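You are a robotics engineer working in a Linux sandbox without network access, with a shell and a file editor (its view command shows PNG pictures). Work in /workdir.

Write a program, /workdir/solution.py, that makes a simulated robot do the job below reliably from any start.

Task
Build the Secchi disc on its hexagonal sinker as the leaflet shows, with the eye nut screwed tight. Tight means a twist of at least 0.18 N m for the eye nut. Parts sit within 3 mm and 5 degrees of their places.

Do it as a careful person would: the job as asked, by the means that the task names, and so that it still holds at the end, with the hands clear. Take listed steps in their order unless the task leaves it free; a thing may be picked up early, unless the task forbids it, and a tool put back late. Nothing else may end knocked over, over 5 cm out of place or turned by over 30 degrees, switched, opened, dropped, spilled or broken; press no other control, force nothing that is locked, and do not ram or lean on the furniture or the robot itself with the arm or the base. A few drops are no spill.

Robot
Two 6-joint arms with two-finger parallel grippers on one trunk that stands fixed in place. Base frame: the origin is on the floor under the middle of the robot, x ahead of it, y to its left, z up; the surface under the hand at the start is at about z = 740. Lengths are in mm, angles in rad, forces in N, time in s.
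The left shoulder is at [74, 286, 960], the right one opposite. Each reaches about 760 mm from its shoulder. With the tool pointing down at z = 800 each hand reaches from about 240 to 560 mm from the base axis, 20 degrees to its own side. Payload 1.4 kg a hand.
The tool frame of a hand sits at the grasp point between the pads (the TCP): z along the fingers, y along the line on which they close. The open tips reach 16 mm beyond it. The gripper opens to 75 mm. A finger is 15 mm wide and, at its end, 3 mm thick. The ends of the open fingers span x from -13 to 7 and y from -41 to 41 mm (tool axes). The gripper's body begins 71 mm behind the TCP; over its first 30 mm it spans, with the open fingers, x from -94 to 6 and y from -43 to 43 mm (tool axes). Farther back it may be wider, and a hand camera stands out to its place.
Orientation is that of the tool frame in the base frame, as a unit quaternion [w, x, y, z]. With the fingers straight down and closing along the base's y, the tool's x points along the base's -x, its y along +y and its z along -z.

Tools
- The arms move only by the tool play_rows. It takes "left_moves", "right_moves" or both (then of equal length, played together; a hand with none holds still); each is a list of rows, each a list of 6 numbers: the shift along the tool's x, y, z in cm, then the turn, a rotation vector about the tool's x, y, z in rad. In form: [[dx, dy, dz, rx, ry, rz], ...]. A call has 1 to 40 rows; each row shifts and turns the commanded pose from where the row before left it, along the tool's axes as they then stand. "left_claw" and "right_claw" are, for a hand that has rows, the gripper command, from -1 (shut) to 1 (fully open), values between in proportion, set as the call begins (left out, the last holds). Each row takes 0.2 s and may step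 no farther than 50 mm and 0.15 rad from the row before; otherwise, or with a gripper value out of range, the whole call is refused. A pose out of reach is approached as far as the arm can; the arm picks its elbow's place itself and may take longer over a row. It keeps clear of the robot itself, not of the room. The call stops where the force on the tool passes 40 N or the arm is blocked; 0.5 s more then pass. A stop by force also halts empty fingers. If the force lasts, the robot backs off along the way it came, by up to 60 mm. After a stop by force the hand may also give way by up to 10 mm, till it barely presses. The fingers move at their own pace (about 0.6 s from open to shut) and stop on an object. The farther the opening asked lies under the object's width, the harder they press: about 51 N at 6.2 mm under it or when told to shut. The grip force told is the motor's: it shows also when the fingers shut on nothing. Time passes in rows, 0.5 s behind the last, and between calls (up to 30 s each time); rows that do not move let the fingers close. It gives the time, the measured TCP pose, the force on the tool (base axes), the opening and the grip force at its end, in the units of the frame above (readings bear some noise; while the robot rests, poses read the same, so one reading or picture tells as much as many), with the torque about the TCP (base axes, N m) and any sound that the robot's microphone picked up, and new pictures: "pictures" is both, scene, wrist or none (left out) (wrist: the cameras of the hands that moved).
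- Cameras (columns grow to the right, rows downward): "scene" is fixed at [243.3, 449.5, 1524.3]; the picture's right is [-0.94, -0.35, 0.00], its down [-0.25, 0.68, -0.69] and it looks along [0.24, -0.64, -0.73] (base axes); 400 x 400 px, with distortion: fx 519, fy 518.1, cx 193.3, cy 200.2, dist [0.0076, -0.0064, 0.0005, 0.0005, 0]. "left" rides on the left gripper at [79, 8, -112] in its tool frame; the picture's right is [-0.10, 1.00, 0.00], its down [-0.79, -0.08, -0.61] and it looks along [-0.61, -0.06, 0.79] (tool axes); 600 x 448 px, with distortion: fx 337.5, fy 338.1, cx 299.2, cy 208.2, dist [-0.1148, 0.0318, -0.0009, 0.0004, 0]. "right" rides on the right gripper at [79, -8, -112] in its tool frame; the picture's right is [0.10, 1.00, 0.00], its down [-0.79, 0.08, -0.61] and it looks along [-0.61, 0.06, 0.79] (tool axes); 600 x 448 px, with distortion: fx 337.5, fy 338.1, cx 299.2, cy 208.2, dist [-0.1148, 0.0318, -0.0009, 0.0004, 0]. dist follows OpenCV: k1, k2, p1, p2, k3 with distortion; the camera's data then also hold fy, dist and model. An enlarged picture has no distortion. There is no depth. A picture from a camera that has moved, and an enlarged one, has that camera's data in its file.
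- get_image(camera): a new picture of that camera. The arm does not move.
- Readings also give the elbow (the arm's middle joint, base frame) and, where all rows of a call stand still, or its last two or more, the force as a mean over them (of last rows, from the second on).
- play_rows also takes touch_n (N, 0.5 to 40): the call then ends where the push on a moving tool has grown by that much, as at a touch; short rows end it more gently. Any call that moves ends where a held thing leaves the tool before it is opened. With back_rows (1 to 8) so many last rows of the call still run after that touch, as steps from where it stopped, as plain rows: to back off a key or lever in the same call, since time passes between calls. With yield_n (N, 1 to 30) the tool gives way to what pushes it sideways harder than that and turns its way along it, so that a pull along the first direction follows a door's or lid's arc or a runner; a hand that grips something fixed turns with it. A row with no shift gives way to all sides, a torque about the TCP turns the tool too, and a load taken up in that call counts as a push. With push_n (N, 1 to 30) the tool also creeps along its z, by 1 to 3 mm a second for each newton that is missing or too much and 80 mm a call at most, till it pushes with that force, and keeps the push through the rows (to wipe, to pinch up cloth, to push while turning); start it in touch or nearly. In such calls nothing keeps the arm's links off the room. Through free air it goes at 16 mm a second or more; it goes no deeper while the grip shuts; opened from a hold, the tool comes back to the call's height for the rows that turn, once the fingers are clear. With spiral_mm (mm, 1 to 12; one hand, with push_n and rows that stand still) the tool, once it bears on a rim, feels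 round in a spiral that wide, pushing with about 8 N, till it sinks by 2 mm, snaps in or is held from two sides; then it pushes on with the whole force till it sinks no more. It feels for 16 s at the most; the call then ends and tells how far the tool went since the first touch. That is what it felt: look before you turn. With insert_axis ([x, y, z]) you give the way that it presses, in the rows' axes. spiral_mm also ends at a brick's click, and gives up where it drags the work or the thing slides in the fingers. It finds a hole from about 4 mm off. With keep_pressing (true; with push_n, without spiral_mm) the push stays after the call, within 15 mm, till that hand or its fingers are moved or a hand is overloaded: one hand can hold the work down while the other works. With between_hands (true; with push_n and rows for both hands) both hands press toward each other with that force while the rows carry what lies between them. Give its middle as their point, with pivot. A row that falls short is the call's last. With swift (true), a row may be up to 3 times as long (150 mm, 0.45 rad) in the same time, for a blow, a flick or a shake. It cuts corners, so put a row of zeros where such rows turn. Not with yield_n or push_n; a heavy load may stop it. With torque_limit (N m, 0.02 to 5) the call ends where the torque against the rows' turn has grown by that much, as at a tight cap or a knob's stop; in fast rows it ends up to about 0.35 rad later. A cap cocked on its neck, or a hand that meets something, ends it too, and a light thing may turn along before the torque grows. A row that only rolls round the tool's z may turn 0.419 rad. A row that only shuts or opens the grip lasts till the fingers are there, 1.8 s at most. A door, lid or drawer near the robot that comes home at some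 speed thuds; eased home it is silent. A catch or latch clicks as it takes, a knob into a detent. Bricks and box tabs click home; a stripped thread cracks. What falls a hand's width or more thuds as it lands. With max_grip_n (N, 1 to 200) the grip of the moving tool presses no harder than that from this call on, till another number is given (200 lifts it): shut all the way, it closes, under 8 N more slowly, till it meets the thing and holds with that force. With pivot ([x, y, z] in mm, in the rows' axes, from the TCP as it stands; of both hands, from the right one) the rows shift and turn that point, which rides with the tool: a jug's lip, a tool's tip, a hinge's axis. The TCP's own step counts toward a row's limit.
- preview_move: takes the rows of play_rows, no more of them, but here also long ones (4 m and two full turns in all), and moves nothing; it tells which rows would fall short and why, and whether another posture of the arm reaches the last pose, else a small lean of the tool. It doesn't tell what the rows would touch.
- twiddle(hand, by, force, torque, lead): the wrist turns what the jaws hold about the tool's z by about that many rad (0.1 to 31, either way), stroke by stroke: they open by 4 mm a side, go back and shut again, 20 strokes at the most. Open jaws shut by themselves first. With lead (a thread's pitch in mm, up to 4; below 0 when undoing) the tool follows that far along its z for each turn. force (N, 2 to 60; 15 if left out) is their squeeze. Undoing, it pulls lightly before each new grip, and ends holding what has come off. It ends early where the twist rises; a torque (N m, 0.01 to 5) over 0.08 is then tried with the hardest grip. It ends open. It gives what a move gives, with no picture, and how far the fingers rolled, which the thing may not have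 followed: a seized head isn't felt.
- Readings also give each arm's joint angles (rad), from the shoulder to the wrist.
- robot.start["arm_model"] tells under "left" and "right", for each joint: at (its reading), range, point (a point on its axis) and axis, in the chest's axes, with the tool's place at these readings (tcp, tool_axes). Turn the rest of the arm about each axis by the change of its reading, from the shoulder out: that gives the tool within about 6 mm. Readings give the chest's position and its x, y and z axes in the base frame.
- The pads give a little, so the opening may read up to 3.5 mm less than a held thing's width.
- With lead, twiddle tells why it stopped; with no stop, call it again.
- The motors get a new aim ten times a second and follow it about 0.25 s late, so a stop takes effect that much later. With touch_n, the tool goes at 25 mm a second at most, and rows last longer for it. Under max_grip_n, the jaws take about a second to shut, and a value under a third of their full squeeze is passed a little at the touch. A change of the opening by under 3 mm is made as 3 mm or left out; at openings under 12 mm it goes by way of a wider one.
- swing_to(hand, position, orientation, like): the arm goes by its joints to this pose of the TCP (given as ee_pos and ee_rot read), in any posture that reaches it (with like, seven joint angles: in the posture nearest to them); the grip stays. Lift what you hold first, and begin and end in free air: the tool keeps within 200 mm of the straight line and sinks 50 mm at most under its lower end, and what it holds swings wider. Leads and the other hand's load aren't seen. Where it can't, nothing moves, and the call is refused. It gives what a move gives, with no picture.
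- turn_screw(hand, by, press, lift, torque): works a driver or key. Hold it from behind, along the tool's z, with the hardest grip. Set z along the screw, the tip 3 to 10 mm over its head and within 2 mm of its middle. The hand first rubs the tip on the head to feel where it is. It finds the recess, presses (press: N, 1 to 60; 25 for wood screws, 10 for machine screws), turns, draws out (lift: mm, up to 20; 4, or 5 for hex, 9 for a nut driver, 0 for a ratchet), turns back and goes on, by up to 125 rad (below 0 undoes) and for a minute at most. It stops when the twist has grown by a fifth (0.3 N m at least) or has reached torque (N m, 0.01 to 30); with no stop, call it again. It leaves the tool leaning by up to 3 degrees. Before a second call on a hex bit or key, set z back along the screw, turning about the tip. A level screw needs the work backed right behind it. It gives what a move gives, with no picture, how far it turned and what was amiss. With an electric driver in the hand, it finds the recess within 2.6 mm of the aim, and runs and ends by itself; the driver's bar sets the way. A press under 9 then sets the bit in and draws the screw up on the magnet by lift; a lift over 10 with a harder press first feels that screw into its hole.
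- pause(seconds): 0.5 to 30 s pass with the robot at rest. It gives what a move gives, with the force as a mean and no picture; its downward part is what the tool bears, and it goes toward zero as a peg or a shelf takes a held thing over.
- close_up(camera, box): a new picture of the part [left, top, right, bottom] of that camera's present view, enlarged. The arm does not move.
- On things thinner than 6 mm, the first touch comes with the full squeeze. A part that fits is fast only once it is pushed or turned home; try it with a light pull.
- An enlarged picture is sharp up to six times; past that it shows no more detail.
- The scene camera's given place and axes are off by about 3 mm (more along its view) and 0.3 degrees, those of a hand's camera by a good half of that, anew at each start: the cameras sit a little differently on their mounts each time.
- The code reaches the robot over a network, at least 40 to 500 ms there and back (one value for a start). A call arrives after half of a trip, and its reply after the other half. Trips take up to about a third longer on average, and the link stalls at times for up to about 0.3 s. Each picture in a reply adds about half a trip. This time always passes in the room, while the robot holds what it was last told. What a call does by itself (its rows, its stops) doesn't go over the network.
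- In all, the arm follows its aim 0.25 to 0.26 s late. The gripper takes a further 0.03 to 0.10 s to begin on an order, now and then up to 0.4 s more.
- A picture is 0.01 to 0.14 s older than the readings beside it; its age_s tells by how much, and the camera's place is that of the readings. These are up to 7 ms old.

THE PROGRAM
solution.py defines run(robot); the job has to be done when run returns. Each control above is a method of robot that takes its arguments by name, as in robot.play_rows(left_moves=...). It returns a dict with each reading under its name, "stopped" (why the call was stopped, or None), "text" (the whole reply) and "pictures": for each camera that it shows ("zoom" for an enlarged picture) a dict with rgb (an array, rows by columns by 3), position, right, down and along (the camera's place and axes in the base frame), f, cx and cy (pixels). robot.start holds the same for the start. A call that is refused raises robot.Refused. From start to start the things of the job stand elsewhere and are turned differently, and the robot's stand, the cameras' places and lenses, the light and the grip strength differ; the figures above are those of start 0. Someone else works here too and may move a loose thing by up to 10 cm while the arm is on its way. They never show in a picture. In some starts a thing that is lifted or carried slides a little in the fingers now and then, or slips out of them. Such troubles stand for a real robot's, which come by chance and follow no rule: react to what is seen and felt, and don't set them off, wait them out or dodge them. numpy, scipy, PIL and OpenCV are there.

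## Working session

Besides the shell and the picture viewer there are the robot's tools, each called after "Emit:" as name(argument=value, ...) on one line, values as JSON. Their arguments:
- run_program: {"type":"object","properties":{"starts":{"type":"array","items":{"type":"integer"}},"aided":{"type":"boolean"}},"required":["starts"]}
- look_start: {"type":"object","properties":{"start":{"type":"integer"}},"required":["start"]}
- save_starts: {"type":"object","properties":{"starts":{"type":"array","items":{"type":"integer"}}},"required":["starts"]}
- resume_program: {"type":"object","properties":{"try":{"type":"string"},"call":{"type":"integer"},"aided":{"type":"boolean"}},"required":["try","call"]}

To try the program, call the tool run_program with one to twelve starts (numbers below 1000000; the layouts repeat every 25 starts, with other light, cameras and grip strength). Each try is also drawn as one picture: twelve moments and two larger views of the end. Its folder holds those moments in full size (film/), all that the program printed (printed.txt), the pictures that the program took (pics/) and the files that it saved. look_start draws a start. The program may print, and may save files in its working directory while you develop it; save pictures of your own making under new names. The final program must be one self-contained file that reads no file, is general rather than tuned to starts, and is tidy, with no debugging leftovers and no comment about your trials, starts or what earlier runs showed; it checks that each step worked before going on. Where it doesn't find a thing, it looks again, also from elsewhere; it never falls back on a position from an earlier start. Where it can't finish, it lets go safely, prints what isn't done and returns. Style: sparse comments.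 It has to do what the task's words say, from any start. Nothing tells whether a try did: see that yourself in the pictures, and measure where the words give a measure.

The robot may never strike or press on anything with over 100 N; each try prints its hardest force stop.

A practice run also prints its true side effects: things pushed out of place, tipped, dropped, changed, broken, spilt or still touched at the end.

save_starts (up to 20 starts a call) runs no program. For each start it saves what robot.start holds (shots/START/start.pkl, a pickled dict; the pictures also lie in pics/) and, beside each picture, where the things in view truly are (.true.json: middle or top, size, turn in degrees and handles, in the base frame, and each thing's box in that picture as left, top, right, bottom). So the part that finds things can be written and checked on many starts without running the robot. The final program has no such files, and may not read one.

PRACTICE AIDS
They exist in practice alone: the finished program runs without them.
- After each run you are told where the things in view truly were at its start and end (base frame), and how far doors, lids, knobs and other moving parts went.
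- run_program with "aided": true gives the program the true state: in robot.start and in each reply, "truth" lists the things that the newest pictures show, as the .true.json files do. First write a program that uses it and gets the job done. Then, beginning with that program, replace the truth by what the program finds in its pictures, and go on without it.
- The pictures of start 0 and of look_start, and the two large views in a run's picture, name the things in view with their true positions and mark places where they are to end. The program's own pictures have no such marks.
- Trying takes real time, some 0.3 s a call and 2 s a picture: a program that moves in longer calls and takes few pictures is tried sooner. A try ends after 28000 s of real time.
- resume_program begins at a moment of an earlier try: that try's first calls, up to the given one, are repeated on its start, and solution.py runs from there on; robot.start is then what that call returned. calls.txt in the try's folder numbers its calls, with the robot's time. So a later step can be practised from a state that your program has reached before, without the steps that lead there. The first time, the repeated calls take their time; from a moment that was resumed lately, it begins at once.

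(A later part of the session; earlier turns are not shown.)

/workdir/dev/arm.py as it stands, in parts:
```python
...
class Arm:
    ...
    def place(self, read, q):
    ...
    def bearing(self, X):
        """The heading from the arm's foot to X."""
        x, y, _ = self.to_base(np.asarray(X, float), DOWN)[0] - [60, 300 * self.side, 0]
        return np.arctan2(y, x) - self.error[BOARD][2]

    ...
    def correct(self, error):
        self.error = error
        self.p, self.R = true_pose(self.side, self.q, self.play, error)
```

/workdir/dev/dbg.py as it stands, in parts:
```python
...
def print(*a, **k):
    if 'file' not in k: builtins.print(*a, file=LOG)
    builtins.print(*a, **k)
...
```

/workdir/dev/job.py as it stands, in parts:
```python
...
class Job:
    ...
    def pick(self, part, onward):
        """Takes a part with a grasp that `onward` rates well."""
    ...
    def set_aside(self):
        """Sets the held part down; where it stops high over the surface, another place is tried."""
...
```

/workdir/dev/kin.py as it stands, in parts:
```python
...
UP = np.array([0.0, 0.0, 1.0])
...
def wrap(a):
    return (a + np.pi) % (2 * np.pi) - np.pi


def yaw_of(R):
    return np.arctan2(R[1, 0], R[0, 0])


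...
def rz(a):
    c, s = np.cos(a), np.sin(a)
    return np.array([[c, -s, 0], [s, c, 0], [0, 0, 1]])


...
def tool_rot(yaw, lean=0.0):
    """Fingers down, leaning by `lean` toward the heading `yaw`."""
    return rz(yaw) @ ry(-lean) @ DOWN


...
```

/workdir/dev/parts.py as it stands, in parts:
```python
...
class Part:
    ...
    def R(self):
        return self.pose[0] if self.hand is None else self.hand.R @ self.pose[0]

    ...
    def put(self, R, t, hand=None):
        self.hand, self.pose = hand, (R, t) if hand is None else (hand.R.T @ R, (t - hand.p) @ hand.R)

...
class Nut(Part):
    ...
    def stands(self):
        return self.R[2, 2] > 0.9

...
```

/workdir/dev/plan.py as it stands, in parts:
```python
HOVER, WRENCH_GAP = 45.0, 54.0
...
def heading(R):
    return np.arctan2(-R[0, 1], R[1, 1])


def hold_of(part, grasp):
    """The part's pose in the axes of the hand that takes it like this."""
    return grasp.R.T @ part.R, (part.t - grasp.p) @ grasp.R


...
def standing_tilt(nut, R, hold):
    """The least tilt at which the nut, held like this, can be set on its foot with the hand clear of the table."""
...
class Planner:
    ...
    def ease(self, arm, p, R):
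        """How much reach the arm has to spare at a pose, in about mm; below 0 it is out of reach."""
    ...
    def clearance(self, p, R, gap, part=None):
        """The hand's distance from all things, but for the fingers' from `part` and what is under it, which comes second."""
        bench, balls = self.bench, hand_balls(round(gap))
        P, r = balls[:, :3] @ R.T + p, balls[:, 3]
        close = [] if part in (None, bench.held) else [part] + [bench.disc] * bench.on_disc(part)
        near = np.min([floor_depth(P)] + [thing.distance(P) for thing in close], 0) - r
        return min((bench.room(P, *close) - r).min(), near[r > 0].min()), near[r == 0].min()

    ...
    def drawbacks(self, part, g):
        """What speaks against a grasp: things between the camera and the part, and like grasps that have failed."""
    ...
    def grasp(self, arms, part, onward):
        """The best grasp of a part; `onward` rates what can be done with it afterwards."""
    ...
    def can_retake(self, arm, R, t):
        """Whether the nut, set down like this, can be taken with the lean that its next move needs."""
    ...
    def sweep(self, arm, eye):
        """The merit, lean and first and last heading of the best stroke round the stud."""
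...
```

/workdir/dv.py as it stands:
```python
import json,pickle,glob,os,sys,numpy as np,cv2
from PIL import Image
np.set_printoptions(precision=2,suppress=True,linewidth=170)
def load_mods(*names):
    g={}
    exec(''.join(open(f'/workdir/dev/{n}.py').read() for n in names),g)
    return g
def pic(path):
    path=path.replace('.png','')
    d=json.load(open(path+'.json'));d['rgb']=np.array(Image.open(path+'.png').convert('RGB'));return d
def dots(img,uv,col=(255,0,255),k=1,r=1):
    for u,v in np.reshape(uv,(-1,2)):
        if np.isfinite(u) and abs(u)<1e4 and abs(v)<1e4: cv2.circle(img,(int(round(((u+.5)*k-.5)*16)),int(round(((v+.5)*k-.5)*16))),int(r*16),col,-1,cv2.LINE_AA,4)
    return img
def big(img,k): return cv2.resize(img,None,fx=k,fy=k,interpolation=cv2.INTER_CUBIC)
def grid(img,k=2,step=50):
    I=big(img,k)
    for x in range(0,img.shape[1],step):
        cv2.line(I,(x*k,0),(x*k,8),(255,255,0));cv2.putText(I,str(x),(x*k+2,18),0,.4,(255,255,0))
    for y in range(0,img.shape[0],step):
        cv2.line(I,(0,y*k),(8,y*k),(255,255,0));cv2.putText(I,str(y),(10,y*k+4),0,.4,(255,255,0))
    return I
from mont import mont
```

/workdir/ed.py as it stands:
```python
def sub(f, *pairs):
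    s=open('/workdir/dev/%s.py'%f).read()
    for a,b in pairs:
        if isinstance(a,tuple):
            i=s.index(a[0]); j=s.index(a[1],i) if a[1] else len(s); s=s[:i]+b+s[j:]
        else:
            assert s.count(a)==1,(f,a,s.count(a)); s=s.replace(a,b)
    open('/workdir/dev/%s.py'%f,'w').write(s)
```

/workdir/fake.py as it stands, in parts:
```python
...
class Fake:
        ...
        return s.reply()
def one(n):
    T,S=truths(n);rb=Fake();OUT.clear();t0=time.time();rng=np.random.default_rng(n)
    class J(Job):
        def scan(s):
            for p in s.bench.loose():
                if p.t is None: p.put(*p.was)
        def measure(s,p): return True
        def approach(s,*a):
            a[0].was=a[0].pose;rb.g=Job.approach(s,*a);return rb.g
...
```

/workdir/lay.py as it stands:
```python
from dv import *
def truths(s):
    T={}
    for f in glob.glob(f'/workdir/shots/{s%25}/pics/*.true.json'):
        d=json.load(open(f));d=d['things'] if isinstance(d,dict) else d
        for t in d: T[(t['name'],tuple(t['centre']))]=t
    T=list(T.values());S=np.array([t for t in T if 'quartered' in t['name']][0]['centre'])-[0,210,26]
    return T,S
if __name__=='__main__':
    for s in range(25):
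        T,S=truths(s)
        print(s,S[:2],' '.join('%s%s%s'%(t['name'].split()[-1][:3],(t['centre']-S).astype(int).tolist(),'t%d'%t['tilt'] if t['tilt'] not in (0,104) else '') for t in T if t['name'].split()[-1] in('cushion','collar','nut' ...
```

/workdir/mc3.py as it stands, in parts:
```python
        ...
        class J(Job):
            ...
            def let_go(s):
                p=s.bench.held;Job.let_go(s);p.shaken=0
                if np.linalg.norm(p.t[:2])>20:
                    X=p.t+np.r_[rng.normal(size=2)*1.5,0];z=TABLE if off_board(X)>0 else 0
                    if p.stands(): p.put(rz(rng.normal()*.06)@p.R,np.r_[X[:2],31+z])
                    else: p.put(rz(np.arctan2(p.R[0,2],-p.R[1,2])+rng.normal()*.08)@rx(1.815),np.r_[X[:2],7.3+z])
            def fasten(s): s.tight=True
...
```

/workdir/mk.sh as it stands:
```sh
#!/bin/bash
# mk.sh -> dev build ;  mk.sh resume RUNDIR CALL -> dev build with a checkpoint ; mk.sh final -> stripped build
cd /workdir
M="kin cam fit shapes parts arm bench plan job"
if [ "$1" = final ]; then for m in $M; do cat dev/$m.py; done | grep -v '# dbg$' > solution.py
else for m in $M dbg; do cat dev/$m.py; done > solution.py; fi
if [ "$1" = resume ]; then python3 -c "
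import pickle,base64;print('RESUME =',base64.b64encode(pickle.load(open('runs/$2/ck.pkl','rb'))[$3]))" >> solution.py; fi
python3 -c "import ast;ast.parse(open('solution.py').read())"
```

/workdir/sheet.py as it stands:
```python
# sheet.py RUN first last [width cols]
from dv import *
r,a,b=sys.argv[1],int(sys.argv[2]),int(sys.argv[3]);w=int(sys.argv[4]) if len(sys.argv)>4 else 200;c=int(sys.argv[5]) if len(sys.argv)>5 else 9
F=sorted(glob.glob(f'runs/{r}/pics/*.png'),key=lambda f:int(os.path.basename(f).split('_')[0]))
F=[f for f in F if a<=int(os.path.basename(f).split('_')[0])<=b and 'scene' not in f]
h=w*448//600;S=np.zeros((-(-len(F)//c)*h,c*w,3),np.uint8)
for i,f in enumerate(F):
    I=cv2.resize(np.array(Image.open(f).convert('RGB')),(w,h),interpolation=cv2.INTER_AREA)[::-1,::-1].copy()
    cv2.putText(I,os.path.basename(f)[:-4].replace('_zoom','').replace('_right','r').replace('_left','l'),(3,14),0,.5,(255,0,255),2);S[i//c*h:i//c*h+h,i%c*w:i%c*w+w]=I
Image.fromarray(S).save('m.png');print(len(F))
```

View /workdir/m.png

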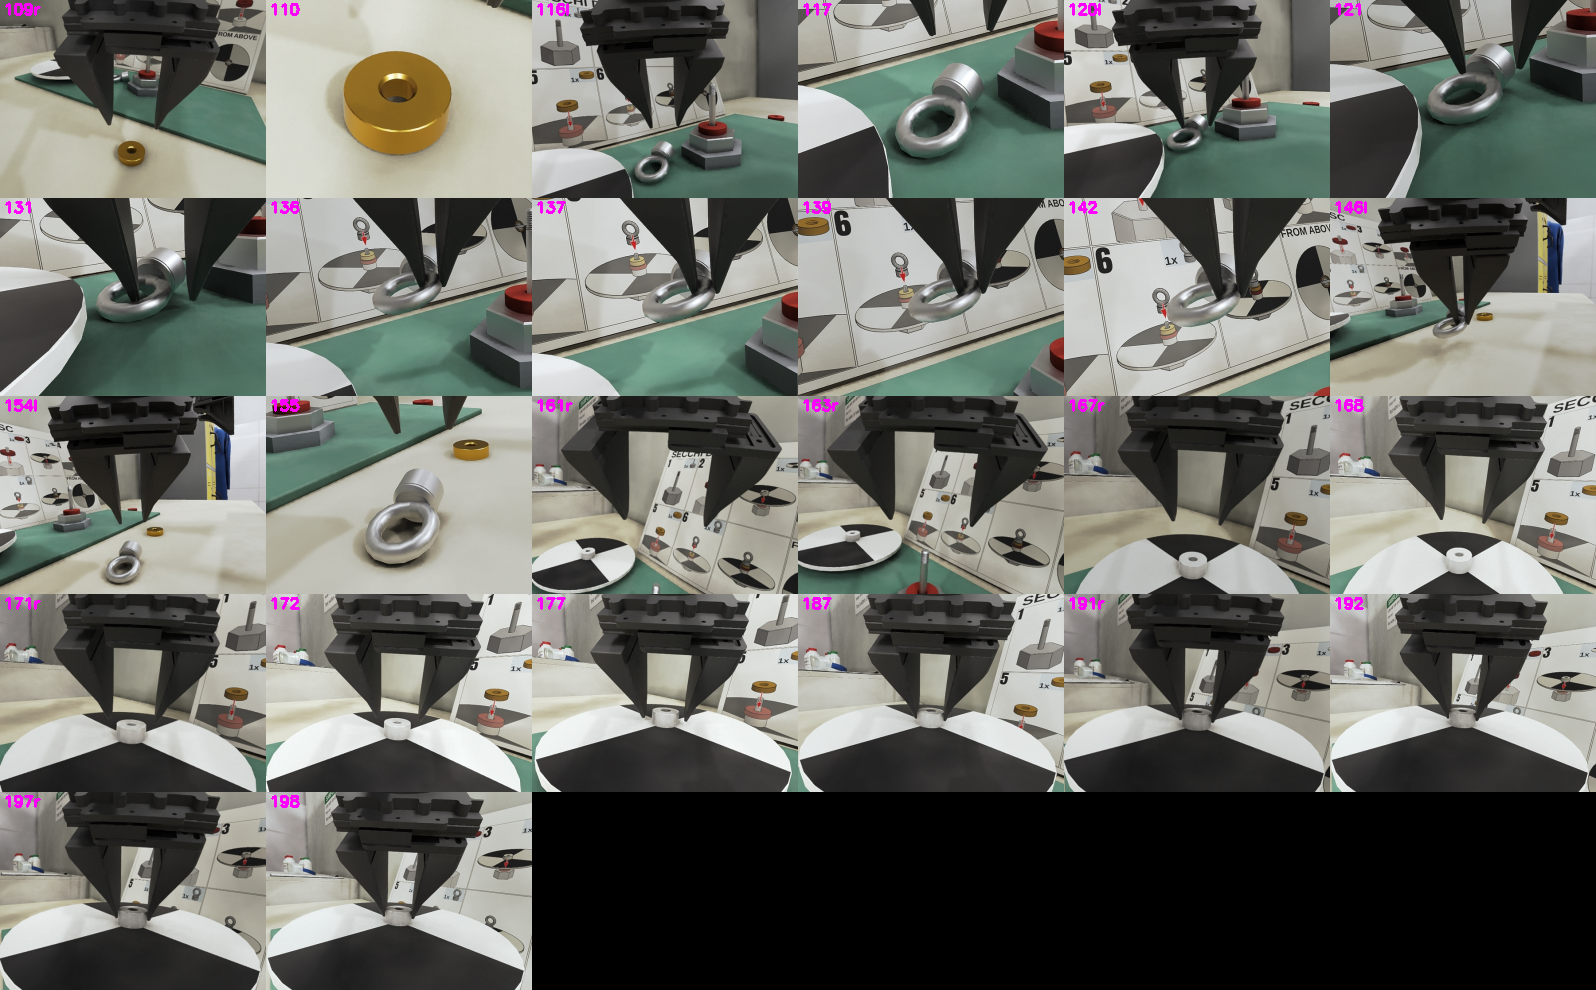

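```bash
cd /workdir && cat > t255.py <<'E'
import sys,pickle
A=sys.argv[1:];sys.argv=sys.argv[:1]
exec(open('fake.py').read().split('def one(n)')[0])
st=[pickle.loads(v) for v in pickle.load(open('runs/038_start255/ck.pkl','rb')).values()]
late=[s for s in st if len(s[0][1])==4][1]
rb=Fake();job=Job(rb);B=job.bench
for a,sa in zip(job.arms,late[1]): a.correct(sa[0])
for p,(pose,hand,_,steady) in zip(B.parts,late[0][0]): p.pose=pose
B.stack=[B.parts[i] for i in late[0][1]]
R0,t0=B.nut.pose;print(t0.round(1),R0.round(2))
for yaw in (-10,0,7,11,15):
    B.nut.put(rz(np.radians(yaw))@R0,t0)
    def onward(arm,R,hold,gap):
        tilt=standing_tilt(B.nut,R,hold);return -30. if tilt is None else -30*tilt
    def only(arm,R,hold,gap):
        tilt=standing_tilt(B.nut,R,hold);return -300. if tilt is None else -30*tilt
    o=[]
    for f in (onward,only):
        g=job.plan.grasp(job.arms,B.nut,f);o.append('m%.0f w%.0f h%.2f l%.2f ease %.0f tilt %s clear %s draw %.0f'%(g.merit,g.width,wrap(heading(g.R)-g.arm.bearing(g.p)),np.arctan2(-g.R[2,0],-g.R[2,2]),min(job.plan.ease(g.arm,g.p+h*UP,g.R) for h in (0,HOVER)),standing_tilt(B.nut,g.R,hold_of(B.nut,g)),np.round(job.plan.clearance(g.p,g.R,g.gap,B.nut),1),job.plan.drawbacks(B.nut,g)))
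    print(yaw,' | '.join(o))
E
OMP_NUM_THREADS=1 python3 t255.py; grep -E "^\[45[3-9]\]|^\[46[0-4]\]" runs/038_start255/log.txt | grep -v "\] cal" | sed -E "s/ +/ /g" | cut -c1-170
```

```text
[ -14.  -305.1   -0.7] [[ 0.99  0.06 -0.13]
 [-0.11 -0.24 -0.96]
 [-0.09  0.97 -0.24]]
-10 m18 w36 h1.24 l0.75 ease 50 tilt 0.2 clear [18.9  0.7] draw 0 | m18 w36 h1.24 l0.75 ease 50 tilt 0.2 clear [18.9  0.7] draw 0
0 m11 w36 h1.42 l0.75 ease 26 tilt 0.2 clear [18.9  0.7] draw 0 | m11 w36 h1.42 l0.75 ease 26 tilt 0.2 clear [18.9  0.7] draw 0
7 m10 w50 h-0.09 l0.50 ease 50 tilt None clear [50.7  1.4] draw 0 | m5 w36 h1.54 l0.75 ease 8 tilt 0.2 clear [18.9  0.7] draw 0
11 m10 w50 h-0.02 l0.50 ease 50 tilt None clear [50.7  1.4] draw 0 | m-260 w50 h-0.02 l0.50 ease 50 tilt None clear [50.7  1.4] draw 0
15 m10 w50 h0.05 l0.50 ease 50 tilt None clear [50.7  1.4] draw 0 | m-260 w50 h0.05 l0.50 ease 50 tilt None clear [50.7  1.4] draw 0
[453] down [ -2.86 -302.82 -2.08] [1.53 0.68 1.33] [-8.8 -1.6 1.7] 1.4 6.8
[453] aside eye nut [ -15.76 -305.24 -0.17] [-0.14 -0.96 -0.24] [-0.69 -0.23 0.56] ERR [-0.9 0. 0.4] yaw -7.0 tilt 104
[457] measure eye nut 0.88 93 [ -13.98 -305.05 -0.71] [-0.13 -0.96 -0.24] -6.6 ERR [ 0.9 0.2 -0.2] yaw -7.0 tilt 104
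[457] STEP ['cushion', 'disc', 'cushion', 'collar'] board [542.0, 80.0, 757.0] -90.0 cpu 21
[457] grasp eye nut right 10.6 [ -13.87 -311.89 10.94] 1.42 0.75 49.5
[458] travel right [ -13.87 -311.89 55.94] 32.0 3
[464] measure eye nut 0.76 123 [ -15.82 -304.67 -1.23] [-0.14 -0.96 -0.24] -6.8 ERR [-0.9 0.6 -0.7] yaw -7.0 tilt 104
[464] grasp eye nut right 9.8 [ -15.64 -311.52 10.98] 1.41 0.75 49.5
```

```bash
cd /workdir && sed -i 's/@rx(1.815),np.r_\[X\[:2\],7.3+z\])/@rx(1.815)@rz(rng.normal()*.08),np.r_[X[:2],7.3+z])/' mc3.py && grep -c "rz(rng.normal()\*.08)" mc3.py && export OMP_NUM_THREADS=1 && (timeout 280 python3 mc3.py 1 5 $(cat r1.txt) > f1.txt 2>&1 & timeout 280 python3 mc3.py 1 5 $(cat r2.txt) > f2.txt 2>&1; wait); echo BEFORE; cat f1.txt f2.txt | cut -c1-260
cat > /tmp/e.py <<'E'
from ed import sub
sub('plan',('''                if part is self.bench.nut and not self.can_retake(arm, R @ Rh, p + R @ th):
                    merit -= 30
''','''                if part is self.bench.nut:
                    merit -= self.retake_cost(arm, R @ Rh, p + R @ th)
'''),(('''    def can_retake(self''','''    def sweep('''),'''    def retake_cost(self, arm, R, t):
        """How hard it is to take the nut, set down like this, with the lean that its next move needs."""
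        if R[2, 2] > 0.9:
            tools, askew = [tool_rot(yaw_of(R) + a, 0.55) for a in (-np.pi / 2, np.pi / 2)], 0.0
        else:
            boss = np.arctan2(-R[1, 2], -R[0, 2])
            tools, askew = [tool_rot(boss, 0.72)], max(0.0, abs(wrap(boss - arm.bearing(t))) - 1.0)
        poses = [(t - tool @ [1.5, 0, 12], tool) for tool in tools]
        return 12 * askew + 30 * all(self.ease(arm, *pose) < 20 or self.clearance(*pose, 50)[0] < 8 for pose in poses)

'''))
sub('job',('''        """Moves a part out of the way; the nut is stood up, or else laid so that it can be."""
''','''        """Moves a part out of the way; the nut is stood up, or else laid so that it can be, each time on another place."""
'''),('''        self.pick(part, onward)
        self.set_aside()
''','''        self.pick(part, onward)
        self.set_aside()
        if part is self.bench.nut and part.t is not None and not part.stands():
            self.plan.bad_spots.append(part.t)
'''))
E
PYTHONPATH=. python3 /tmp/e.py && (timeout 280 python3 mc3.py 1 5 $(cat r1.txt) > f1.txt 2>&1 & timeout 280 python3 mc3.py 1 5 $(cat r2.txt) > f2.txt 2>&1; wait); echo AFTER; cat f1.txt f2.txt | cut -c1-260
```

```text
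1
BEFORE
212 [-232.  -16.] True 4 l m11 h-0.3 l0.50 g22 | >-189,-29 t104 | l m25 h-0.1 l0.63 g49 | >-189,-29 t104 | l m31 h-0.6 l0.75 g49 | >-189,70 t14 | r m40 h0.1 l0.75 g49
214 [  58. -293.] True 4 r m12 h0.1 l0.50 g22 | >10,-354 t104 | r m11 h-0.2 l0.50 g63 | >9,-355 t104 | r m19 h-1.5 l0.75 g49 | >10,-354 t9 | r m38 h1.5 l0.50 g49
214 [ -39. -307.] True 4 r m12 h-0.0 l0.50 g22 | >-39,-304 t104 | r m22 h-1.1 l0.75 g49 | >-40,-305 t104 | r m30 h-0.2 l0.75 g49 | >-39,-304 t16 | r m38 h1.5 l0.50 g49
220 [ -34. -162.] True 4 r m11 h-0.5 l0.50 g22 | >-40,-304 t104 | r m12 h0.2 l0.50 g63 | >-40,-304 t104 | r m13 h1.5 l0.75 g49 | >-90,-304 t18 | r m36 h1.5 l0.75 g49
220 [  11. -145.] True 6 r m12 h0.1 l0.50 g22 | >10,-305 t104 | r m12 h0.0 l0.50 g63 | >10,-304 t104 | r m12 h-0.1 l0.50 g63 | >10,-304 t104 | r m12 h0.1 l0.50 g63 | >10,-305 t104 | r m18 h-1.6 l0.75 g49 | >-14,-305 t14 | r m36 h1.4 l0.75 g49
228 [-231.  -27.] True 4 l m10 h-0.5 l0.50 g22 | >-189,-29 t104 | l m26 h-0.0 l0.63 g49 | >-190,-80 t104 | l m18 h0.0 l0.75 g49 | >-164,20 t11 | r m41 h0.0 l0.63 g49
230 [  54. -310.] True 4 r m12 h-0.1 l0.50 g22 | >-14,-305 t104 | r m12 h0.1 l0.50 g63 | >-14,-305 t104 | r m24 h1.4 l0.75 g49 | >-39,-304 t14 | r m36 h1.5 l0.75 g49
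{2: 39, 'troubles': 0, 4: 6, 3: 24, 6: 1} merit pct [11. 11. 16. 31.]
225 [ -41. -186.] True 5 r m12 h-0.1 l0.50 g63 | >-39,-304 t104 | r m22 h-1.6 l0.63 g49 | >-39,-304 t104 | r m28 h-0.3 l0.75 g49 | >-39,-304 t104 | r m33 h0.2 l0.75 g49 | >-39,-304 t14 | r m38 h1.4 l0.50 g49
235 [ -22. -287.] True 5 r m12 h0.1 l0.50 g22 | >-15,-304 t104 | r m19 h-1.6 l0.63 g49 | >-14,-304 t104 | r m27 h0.5 l0.75 g49 | >-14,-304 t104 | r m32 h-0.2 l0.75 g49 | >-14,-304 t14 | r m38 h-1.6 l0.50 g49
235 [ -16. -261.] True 4 r m12 h0.2 l0.50 g22 | >-14,-304 t104 | r m26 h1.4 l0.75 g49 | >-14,-304 t104 | r m26 h0.5 l0.75 g49 | >-14,-304 t9 | r m38 h1.4 l0.50 g49
252 [ -82. -246.] True 4 r m12 h0.1 l0.50 g22 | >-89,-304 t104 | r m23 h1.3 l0.75 g49 | >-89,-304 t104 | r m31 h0.4 l0.75 g49 | >-114,-304 t21 | r m38 h1.4 l0.50 g49
252 [  17. -181.] True 4 r m12 h0.1 l0.50 g22 | >10,-304 t104 | r m12 h0.1 l0.50 g63 | >10,-304 t104 | r m24 h1.5 l0.75 g49 | >10,-304 t14 | r m38 h1.5 l0.50 g49
256 [-221.   -4.] True 4 l m11 h0.3 l0.50 g22 | >-189,45 t104 | r m12 h-0.1 l0.50 g22 | >-189,44 t104 | l m31 h0.1 l0.75 g49 | >-189,95 t11 | r m41 h-0.3 l0.50 g49
{3: 29, 'troubles': 0, 2: 35, 5: 2, 4: 4} merit pct [11. 12. 21. 31.]
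AFTER
212 [-232.  -16.] True 4 l m11 h-0.3 l0.50 g22 | >-189,-29 t104 | l m25 h-0.1 l0.63 g49 | >-189,-104 t104 | l m32 h-0.1 l0.75 g49 | >-189,70 t14 | r m40 h0.1 l0.75 g49
220 [ -17. -187.] True 4 r m11 h0.4 l0.50 g22 | >-40,-304 t104 | r m26 h-1.1 l0.75 g49 | >-89,-304 t104 | r m33 h0.3 l0.75 g49 | >-140,-304 t14 | r m34 h-1.5 l0.75 g49
220 [ -11. -179.] True 4 r m12 h0.1 l0.50 g22 | >-39,-305 t104 | r m24 h1.3 l0.75 g49 | >10,-305 t104 | r m27 h0.1 l0.75 g49 | >-39,-355 t14 | r m36 h-1.4 l0.75 g49
220 [  50. -172.] True 4 r m12 h-0.0 l0.50 g22 | >-39,-305 t104 | r m11 h0.3 l0.50 g63 | >-89,-305 t104 | r m30 h-0.7 l0.75 g49 | >-89,-355 t9 | r m36 h-1.4 l0.75 g49
228 [-231.  -27.] True 4 l m10 h-0.5 l0.50 g22 | >-189,-29 t104 | l m26 h-0.0 l0.63 g49 | >-190,-80 t104 | l m18 h0.0 l0.75 g49 | >-164,20 t11 | r m41 h0.0 l0.63 g49
232 [-105. -274.] True 4 r m12 h-0.1 l0.50 g22 | >-114,-305 t104 | r m24 h1.4 l0.75 g49 | >-114,-354 t104 | r m32 h-0.5 l0.75 g49 | >-164,-330 t14 | r m39 h0.9 l0.50 g49
{2: 41, 'troubles': 0, 4: 6, 3: 23} merit pct [11. 12. 23. 32.]
235 [ -41. -280.] True 5 r m22 h-1.6 l0.63 g49 | >-39,-304 t104 | r m24 h-0.4 l0.75 g49 | >-89,-304 t104 | r m23 h0.8 l0.75 g49 | >-89,-354 t104 | r m28 h-0.4 l0.75 g49 | >-139,-354 t9 | r m38 h1.4 l0.50 g49
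256 [-221.   -4.] True 4 l m11 h0.3 l0.50 g22 | >-189,70 t104 | r m12 h-0.1 l0.50 g22 | >-189,19 t104 | r m28 h-0.9 l0.75 g49 | >-189,-30 t11 | r m38 h1.3 l0.50 g49
{3: 32, 'troubles': 0, 2: 36, 5: 1, 4: 1} merit pct [11. 12. 22. 31.]
```

```bash
cd /workdir && export OMP_NUM_THREADS=1 && (timeout 400 python3 fake.py 0 1 2 3 4 5 6 7 8 9 10 11 12 > f1.txt 2>&1 & timeout 400 python3 fake.py 13 14 15 16 17 18 19 20 21 22 23 24 > f2.txt 2>&1; wait); cat f1.txt f2.txt | python3 -c "
import sys
for l in sys.stdin:
    p=l.strip().split(' | '); k=[i for i,x in enumerate(p) if 'eye:' in x]
    print(' '.join(p[0].split()[:1]),'True' in p[0],' | '.join(x for i,x in enumerate(p) if i in k or (i-1 in k and x[0]=='>') or '!!' in x or 'REACH' in x or 'free' in x).replace('eye:','')[:200])"; ./mk.sh final && rm -rf old/dev10 && cp -r dev old/dev10 && cp solution.py old/final10.py; awk 'length>128' solution.py | wc -l; grep -c -E "dbg|[^.]log\(|checkpoint|resume|LIMIT" solution.py; diff old/final9.py solution.py
```

```text
0 True r m29 h-0.8 l0.63 g49 | >-190,-155 t18 | r m38 h1.4 l0.50 g49
1 True r m10 h-0.6 l0.50 g22 | >-190,44 t104 | r m25 h-0.1 l0.63 g49 | >-190,-105 t18 | l m41 h-0.1 l0.63 g49
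2 True r m19 h-0.8 l0.75 g49 | >-65,-304 t16 | r m38 h1.6 l0.50 g49
3 True r m12 h-0.0 l0.50 g22 | >-40,-304 t104 | r m30 h-0.9 l0.75 g49 | >-90,-304 t11 | r m37 h-1.4 l0.63 g49
4 True r m6 h-1.1 l0.20 g22 | >-90,-304 t104 | r m28 h-1.5 l0.75 g49 | >-140,-304 t11 | r m38 h-1.4 l0.50 g49
5 True r m11 h0.1 l0.63 g22 | >-15,-305 t104 | r m29 h1.2 l0.75 g49 | >-65,-304 t11 | r m36 h1.5 l0.75 g49
6 True l m8 h0.1 l0.75 g22 | >-190,70 t104 | l m30 h-0.6 l0.75 g49 | >-190,120 t11 | r m42 h-0.2 l0.50 g49
7 True r m26 h1.1 l0.75 g49 | >-90,-304 t21 | r m38 h-1.4 l0.50 g49
8 True r m29 h-0.6 l0.75 g49 | >-190,-205 t0 | r m39 h1.0 l0.50 g49
9 True r m31 h1.1 l0.75 g49 | >-190,-130 t11 | l m40 h-0.2 l0.63 g49
10 True r m33 h0.5 l0.75 g49 | >-90,-304 t11 | r m38 h-1.4 l0.50 g49
11 True r m12 h-0.1 l0.50 g22 | >9,-304 t104 | r m29 h-1.2 l0.75 g49 | >-40,-304 t11 | r m37 h1.5 l0.63 g49
12 True l m12 h-0.1 l0.50 g22 | >-190,-54 t104 | l m30 h-0.9 l0.75 g49 | >-190,45 t11 | r m40 h0.1 l0.75 g49
13 True r m33 h-0.5 l0.75 g49 | >-15,-304 t11 | r m38 h1.5 l0.50 g49
14 True r m34 h0.0 l0.75 g49 | >9,-304 t11 | r m38 h1.5 l0.50 g49
15 True r m11 h-0.5 l0.50 g22 | >-65,-304 t104 | r m29 h-1.2 l0.75 g49 | >-115,-304 t11 | r m38 h-1.4 l0.50 g49
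16 True r m29 h1.6 l0.75 g49 | >-190,-130 t11 | l m41 h-0.1 l0.63 g49
17 True r m10 h0.6 l0.50 g49 | >-90,-304 t104 | r m28 h1.5 l0.75 g49 | >-140,-304 t11 | r m38 h-1.4 l0.50 g49
18 True r m17 h0.8 l0.75 g49 | >-190,-205 t18 | r m38 h1.2 l0.63 g49
19 True r m12 h0.1 l0.50 g22 | >-90,-305 t104 | r m29 h1.2 l0.75 g49 | >-140,-304 t11 | r m37 h-1.4 l0.63 g49
20 True r m12 h-0.0 l0.50 g22 | >-40,-305 t104 | r m29 h1.2 l0.75 g49 | >-90,-304 t11 | r m36 h1.5 l0.75 g49
21 True l m34 h-0.2 l0.75 g49 | >-190,195 t11 | r m42 h0.1 l0.50 g49
22 True r m21 h1.5 l0.75 g49 | >-190,-205 t11 | l m40 h-0.8 l0.50 g49
23 True r m12 h-0.1 l0.50 g22 | >-190,-55 t104 | l m30 h0.6 l0.75 g49 | >-190,-4 t11 | r m38 h-0.2 l0.75 g49
24 True r m12 h-0.1 l0.50 g22 | >-90,-304 t104 | r m30 h-0.9 l0.75 g49 | >-140,-304 t11 | r m38 h-1.4 l0.50 g49
0
0
1304,1305c1304,1305
<                 if part is self.bench.nut and not self.can_retake(arm, R @ Rh, p + R @ th):
<                     merit -= 30
---
>                 if part is self.bench.nut:
>                     merit -= self.retake_cost(arm, R @ Rh, p + R @ th)
1313,1314c1313,1314
<     def can_retake(self, arm, R, t):
<         """Whether the nut, set down like this, can be taken with the lean that its next move needs."""
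---
>     def retake_cost(self, arm, R, t):
>         """How hard it is to take the nut, set down like this, with the lean that its next move needs."""
1316c1316
<             tools = [tool_rot(yaw_of(R) + a, 0.55) for a in (-np.pi / 2, np.pi / 2)]
---
>             tools, askew = [tool_rot(yaw_of(R) + a, 0.55) for a in (-np.pi / 2, np.pi / 2)], 0.0
1318c1318,1319
<             tools = [tool_rot(np.arctan2(-R[1, 2], -R[0, 2]), 0.72)]
---
>             boss = np.arctan2(-R[1, 2], -R[0, 2])
>             tools, askew = [tool_rot(boss, 0.72)], max(0.0, abs(wrap(boss - arm.bearing(t))) - 1.0)
1320c1321
<         return any(self.ease(arm, *pose) > 20 and self.clearance(*pose, 50)[0] > 8 for pose in poses)
---
>         return 12 * askew + 30 * all(self.ease(arm, *pose) < 20 or self.clearance(*pose, 50)[0] < 8 for pose in poses)
1587c1588
<         """Moves a part out of the way; the nut is stood up, or else laid so that it can be."""
---
>         """Moves a part out of the way; the nut is stood up, or else laid so that it can be, each time on another place."""
1592a1594,1595
>         if part is self.bench.nut and part.t is not None and not part.stands():
>             self.plan.bad_spots.append(part.t)
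```

Emit:
run_program(starts=[260,261,262,263,264,265,266,267,268,269,270,280])

```text
start 260: the program ran to its end; ended at 760 s after 565 calls; force stops 0; side effects: none; picture: runs/039_start260/film.png
truly, at the start (base frame, mm): rubber cushion middle [431.0, -167.0, 752.0], turned 17.0 degrees; rubber cushion middle [508.0, -270.0, 752.0], turned 5.0 degrees; quartered disc middle [492.0, 140.0, 774.0], turned -90.0 degrees; brass collar middle [431.0, 1.0, 752.0], turned -27.0 degrees; eye nut middle [413.0, -318.0, 749.0], turned -66.0 degrees; hexagonal sinker middle [492.0, -70.0, 791.0], turned -90.0 degrees; green work board middle [492.0, -20.0, 757.0], turned -90.0 degrees; secchi disc leaflet middle [697.0, -119.0, 883.0], turned -90.0 degrees
truly, at the end (base frame, mm): rubber cushion middle [492.0, -70.0, 810.0], turned 27.0 degrees; quartered disc middle [491.0, -70.0, 796.0], turned -91.0 degrees; brass collar middle [492.0, -70.0, 818.0], turned -44.0 degrees; eye nut middle [492.0, -70.0, 848.0], turned -102.0 degrees
Trying again: the right hand was stopped on its way
The Secchi disc is built and its eye nut is tight.

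start 261: the program ran to its end; ended at 942 s after 715 calls; force stops 0; side effects: none; picture: runs/039_start261/film.png
truly, at the start (base frame, mm): rubber cushion middle [487.0, -92.0, 752.0], turned -90.0 degrees; rubber cushion middle [421.0, -64.0, 752.0], turned -56.0 degrees; quartered disc middle [492.0, 240.0, 774.0], turned -90.0 degrees; brass collar middle [497.0, -198.0, 749.0], turned 28.0 degrees; eye nut middle [581.0, -206.0, 749.0], turned 107.0 degrees; hexagonal sinker middle [492.0, 30.0, 791.0], turned -90.0 degrees; green work board middle [492.0, 80.0, 757.0], turned -90.0 degrees; secchi disc leaflet middle [693.0, -55.0, 883.0], turned -88.0 degrees
truly, at the end (base frame, mm): rubber cushion middle [491.0, 31.0, 810.0], turned -74.0 degrees; quartered disc middle [491.0, 31.0, 796.0], turned -89.0 degrees; brass collar middle [491.0, 31.0, 818.0], turned -26.0 degrees; eye nut middle [492.0, 30.0, 848.0], turned -87.0 degrees
The Secchi disc is built and its eye nut is tight.

start 262: the program ran to its end; ended at 878 s after 609 calls; force stops 0; side effects: none; picture: runs/039_start262/film.png
truly, at the start (base frame, mm): rubber cushion middle [563.0, -143.0, 749.0], turned -68.0 degrees; rubber cushion middle [445.0, -169.0, 744.0], turned -43.0 degrees; quartered disc middle [492.0, 290.0, 774.0], turned -90.0 degrees; brass collar middle [397.0, -77.0, 752.0], turned 81.0 degrees; eye nut middle [437.0, 16.0, 757.0], turned 78.0 degrees; hexagonal sinker middle [492.0, 80.0, 791.0], turned -90.0 degrees; green work board middle [492.0, 130.0, 757.0], turned -90.0 degrees; secchi disc leaflet middle [695.0, 104.0, 883.0], turned -88.0 degrees
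truly, at the end (base frame, mm): rubber cushion middle [492.0, 80.0, 810.0], turned -33.0 degrees; quartered disc middle [492.0, 80.0, 796.0], turned -95.0 degrees; brass collar middle [492.0, 79.0, 818.0], turned 97.0 degrees; eye nut middle [492.0, 80.0, 848.0], turned 22.0 degrees; green work board middle [492.0, 130.0, 757.0], turned -90.0 degrees
Trying again: the left hand was stopped on its way
Trying again: the right hand was stopped on its way
The Secchi disc is built and its eye nut is tight.

start 263: the program ran to its end; ended at 665 s after 517 calls; force stops 0; side effects: none; picture: runs/039_start263/film.png
truly, at the start (base frame, mm): rubber cushion middle [530.0, -370.0, 744.0], turned -18.0 degrees; rubber cushion middle [396.0, -316.0, 752.0], turned -164.0 degrees; quartered disc middle [492.0, 90.0, 774.0], turned -90.0 degrees; brass collar middle [483.0, -48.0, 752.0], turned -71.0 degrees; eye nut middle [489.0, -310.0, 757.0], turned -121.0 degrees; hexagonal sinker middle [492.0, -120.0, 791.0], turned -90.0 degrees; green work board middle [492.0, -70.0, 757.0], turned -90.0 degrees; clipboard middle [550.0, 700.0, 859.0], turned -90.0 degrees; secchi disc leaflet middle [694.0, -153.0, 883.0], turned -88.0 degrees
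truly, at the end (base frame, mm): rubber cushion middle [492.0, -120.0, 810.0], turned 11.0 degrees; quartered disc middle [493.0, -120.0, 796.0], turned -92.0 degrees; brass collar middle [492.0, -120.0, 818.0], turned -102.0 degrees; eye nut middle [492.0, -120.0, 848.0], turned -111.0 degrees; hexagonal sinker middle [492.0, -120.0, 791.0], turned -92.0 degrees
The Secchi disc is built and its eye nut is tight.

start 264: the program ran to its end; ended at 679 s after 522 calls; force stops 0; side effects: none; picture: runs/039_start264/film.png
truly, at the start (base frame, mm): rubber cushion middle [480.0, -96.0, 752.0], turned -133.0 degrees; rubber cushion middle [411.0, -189.0, 752.0], turned -151.0 degrees; quartered disc middle [492.0, 190.0, 774.0], turned -90.0 degrees; brass collar middle [450.0, -270.0, 744.0], turned -115.0 degrees; eye nut middle [520.0, -273.0, 749.0], turned -85.0 degrees; hexagonal sinker middle [492.0, -20.0, 791.0], turned -90.0 degrees; green work board middle [492.0, 30.0, 757.0], turned -90.0 degrees; secchi disc leaflet middle [701.0, 12.0, 883.0], turned -91.0 degrees
truly, at the end (base frame, mm): rubber cushion middle [491.0, -20.0, 810.0], turned -140.0 degrees; quartered disc middle [491.0, -20.0, 796.0], turned -89.0 degrees; brass collar middle [491.0, -20.0, 818.0], turned -80.0 degrees; eye nut middle [492.0, -20.0, 848.0], turned -97.0 degrees
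Trying again: the eye nut slipped out
The Secchi disc is built and its eye nut is tight.

start 265: the program ran to its end; ended at 1180 s after 728 calls; force stops 0; side effects: none; picture: runs/039_start265/film.png
truly, at the start (base frame, mm): rubber cushion middle [464.0, -161.0, 752.0], turned 64.0 degrees; rubber cushion middle [407.0, -124.0, 752.0], turned 111.0 degrees; quartered disc middle [492.0, 140.0, 774.0], turned -90.0 degrees; brass collar middle [487.0, -258.0, 752.0], turned -90.0 degrees; eye nut middle [414.0, -306.0, 749.0], turned 73.0 degrees; hexagonal sinker middle [492.0, -70.0, 791.0], turned -90.0 degrees; green work board middle [492.0, -20.0, 757.0], turned -90.0 degrees
truly, at the end (base frame, mm): rubber cushion middle [492.0, -70.0, 810.0], turned 98.0 degrees; quartered disc middle [491.0, -70.0, 796.0], turned -88.0 degrees; brass collar middle [492.0, -70.0, 818.0], turned -64.0 degrees; eye nut middle [492.0, -70.0, 848.0], turned 61.0 degrees
Trying again: the left hand was stopped on its way
Trying again: the disc does not sit on the stud
The Secchi disc is built and its eye nut is tight.

start 266: the program ran to its end; ended at 748 s after 515 calls; force stops 0; side effects: none; picture: runs/039_start266/film.png
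truly, at the start (base frame, mm): rubber cushion middle [440.0, 72.0, 752.0], turned 43.0 degrees; rubber cushion middle [427.0, -80.0, 752.0], turned -84.0 degrees; quartered disc middle [492.0, 190.0, 774.0], turned -90.0 degrees; brass collar middle [390.0, -219.0, 752.0], turned 63.0 degrees; eye nut middle [489.0, -147.0, 757.0], turned 17.0 degrees; green work board middle [492.0, 30.0, 757.0], turned -90.0 degrees; hexagonal sinker middle [492.0, -20.0, 791.0], turned -90.0 degrees; secchi disc leaflet middle [701.0, -44.0, 883.0], turned -90.0 degrees
truly, at the end (base frame, mm): rubber cushion middle [491.0, -20.0, 810.0], turned 54.0 degrees; quartered disc middle [491.0, -20.0, 796.0], turned -90.0 degrees; brass collar middle [491.0, -20.0, 818.0], turned 86.0 degrees; eye nut middle [492.0, -20.0, 848.0], turned -96.0 degrees
The Secchi disc is built and its eye nut is tight.

start 267: the program ran to its end; ended at 852 s after 530 calls; force stops 0; side effects: none; picture: runs/039_start267/film.png
truly, at the start (base frame, mm): rubber cushion middle [482.0, -1.0, 752.0], turned 74.0 degrees; rubber cushion middle [384.0, 56.0, 751.0], turned 55.0 degrees; quartered disc middle [492.0, 140.0, 774.0], turned -90.0 degrees; brass collar middle [544.0, -310.0, 744.0], turned 96.0 degrees; eye nut middle [388.0, -290.0, 752.0], turned 124.0 degrees; clipboard middle [550.0, 750.0, 859.0], turned -90.0 degrees
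truly, at the end (base frame, mm): rubber cushion middle [491.0, -70.0, 810.0], turned 78.0 degrees; quartered disc middle [491.0, -70.0, 796.0], turned -89.0 degrees; brass collar middle [492.0, -70.0, 818.0], turned 152.0 degrees; eye nut middle [492.0, -70.0, 848.0], turned -124.0 degrees
The Secchi disc is built and its eye nut is tight.

start 268: the program ran to its end; ended at 881 s after 693 calls; force stops 0; side effects: none; picture: runs/039_start268/film.png
truly, at the start (base frame, mm): rubber cushion middle [433.0, -129.0, 750.0], turned 112.0 degrees; rubber cushion middle [484.0, -7.0, 752.0], turned -173.0 degrees; quartered disc middle [542.0, 140.0, 774.0], turned -90.0 degrees; brass collar middle [495.0, -133.0, 752.0], turned -174.0 degrees; eye nut middle [421.0, -270.0, 749.0], turned -6.0 degrees; hexagonal sinker middle [542.0, -70.0, 791.0], turned -90.0 degrees; green work board middle [542.0, -20.0, 757.0], turned -90.0 degrees; secchi disc leaflet middle [745.0, -96.0, 883.0], turned -93.0 degrees
truly, at the end (base frame, mm): rubber cushion middle [541.0, -70.0, 810.0], turned 133.0 degrees; quartered disc middle [541.0, -70.0, 796.0], turned -91.0 degrees; brass collar middle [542.0, -70.0, 818.0], turned -156.0 degrees; eye nut middle [542.0, -70.0, 848.0], turned -112.0 degrees
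Trying again: the right hand was stopped on its way
Trying again: the hand was stopped while it turned the eye nut
The Secchi disc is built and its eye nut is tight.

start 269: the program ran to its end; ended at 930 s after 649 calls; force stops 0; side effects: none; picture: runs/039_start269/film.png
truly, at the start (base frame, mm): rubber cushion middle [568.0, -216.0, 744.0], turned -77.0 degrees; rubber cushion middle [481.0, -61.0, 752.0], turned 31.0 degrees; quartered disc middle [492.0, 240.0, 774.0], turned -90.0 degrees; brass collar middle [487.0, -194.0, 749.0], turned 117.0 degrees; eye nut middle [396.0, -198.0, 750.0], turned 91.0 degrees; hexagonal sinker middle [492.0, 30.0, 791.0], turned -90.0 degrees; green work board middle [492.0, 80.0, 757.0], turned -90.0 degrees
truly, at the end (base frame, mm): rubber cushion middle [492.0, 31.0, 810.0], turned -45.0 degrees; quartered disc middle [491.0, 31.0, 796.0], turned -89.0 degrees; brass collar middle [491.0, 31.0, 818.0], turned -119.0 degrees; eye nut middle [491.0, 30.0, 848.0], turned -90.0 degrees
Trying again: the eye nut is not in the fingers as it should be
The Secchi disc is built and its eye nut is tight.

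start 270: the program ran to its end; ended at 827 s after 572 calls; force stops 0; side effects: none; picture: runs/039_start270/film.png
truly, at the start (base frame, mm): rubber cushion middle [521.0, -212.0, 744.0], turned 89.0 degrees; rubber cushion middle [499.0, 118.0, 752.0], turned -40.0 degrees; quartered disc middle [542.0, 240.0, 774.0], turned -90.0 degrees; brass collar middle [429.0, -165.0, 750.0], turned -92.0 degrees; eye nut middle [519.0, -132.0, 757.0], turned 93.0 degrees
truly, at the end (base frame, mm): rubber cushion middle [543.0, 30.0, 810.0], turned 81.0 degrees; quartered disc middle [543.0, 30.0, 796.0], turned -89.0 degrees; brass collar middle [543.0, 30.0, 818.0], turned -98.0 degrees; eye nut middle [543.0, 30.0, 848.0], turned -112.0 degrees
Trying again: the eye nut slipped out
The Secchi disc is built and its eye nut is tight.

start 280: the program ran to its end; ended at 1036 s after 671 calls; force stops 0; side effects: none; picture: runs/039_start280/film.png
truly, at the start (base frame, mm): rubber cushion middle [546.0, 111.0, 752.0], turned 1.0 degrees; rubber cushion middle [478.0, -51.0, 752.0], turned 104.0 degrees; quartered disc middle [542.0, 240.0, 774.0], turned -90.0 degrees; brass collar middle [527.0, -194.0, 749.0], turned -110.0 degrees; eye nut middle [628.0, -223.0, 749.0], turned 73.0 degrees
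truly, at the end (base frame, mm): rubber cushion middle [541.0, 31.0, 810.0], turned 103.0 degrees; quartered disc middle [541.0, 31.0, 796.0], turned -89.0 degrees; brass collar middle [542.0, 30.0, 818.0], turned -77.0 degrees; eye nut middle [542.0, 30.0, 848.0], turned -97.0 degrees
The Secchi disc is built and its eye nut is tight.
```

```bash
cd /workdir; ls runs/039_start262/pics | grep -c png; python3 sheet.py 039_start262 125 700 160 10; cat dy.py | head -30
```

```text
133
96
# disc yaw in the pictures taken between the strokes (raw camera poses)
from dv import *
g=load_mods('kin','cam','fit','shapes','parts','arm','bench');globals().update(g)
for r in sys.argv[1:]:
    F=sorted(glob.glob(f'runs/{r}/pics/*.png'),key=lambda f:int(os.path.basename(f).split('_')[0]))
    F=[f for f in F if 'zoom' not in f and 'scene' not in f][-9:-1]
    last=np.array(pic(F[-1])['position']);out=[];D=Disc();best=None
    for f in F:
        p=pic(f)
        if np.linalg.norm(np.array(p['position'])-last)>15: continue
        v=View(p);name='left' if 'left' in f else 'right';s=1 if name=='left' else -1
        C=np.array([[-0.1*s,1,0],[-0.79,-0.08*s,-0.61],[-0.61,-0.06*s,0.79]]).T;u,_,vt=np.linalg.svd(C);R=v.R@(u@vt).T;tcp=v.t-R@[79,8*s,-112]
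        for h in hand_hulls(54): v.hide(h@R.T+tcp,4)
        if best is None:
            c=tcp+R@FINGER_CORNER+[0,0,-44]
            fits=[Fit([v],D.edges,rz(a),c+d,[.08,.08,.15,10,10,10],(20,14,9,6,4,3,2,1)) for a in (0,np.pi/2) for d in np.mgrid[-8:9:8,-8:9:8,-8:9:8].reshape(3,-1).T]
            best=max(fits,key=lambda f:f.support)
        best=Fit([v],D.edges,best.R,best.t,[.03,.03,.15,4,4,4],(9,6,4,3,2,1))
        out.append('%s %.1f (%.2f)'%(os.path.basename(f)[:-4],np.degrees(yaw_of(best.R)),best.support))
    print(r,' | '.join(out))
```

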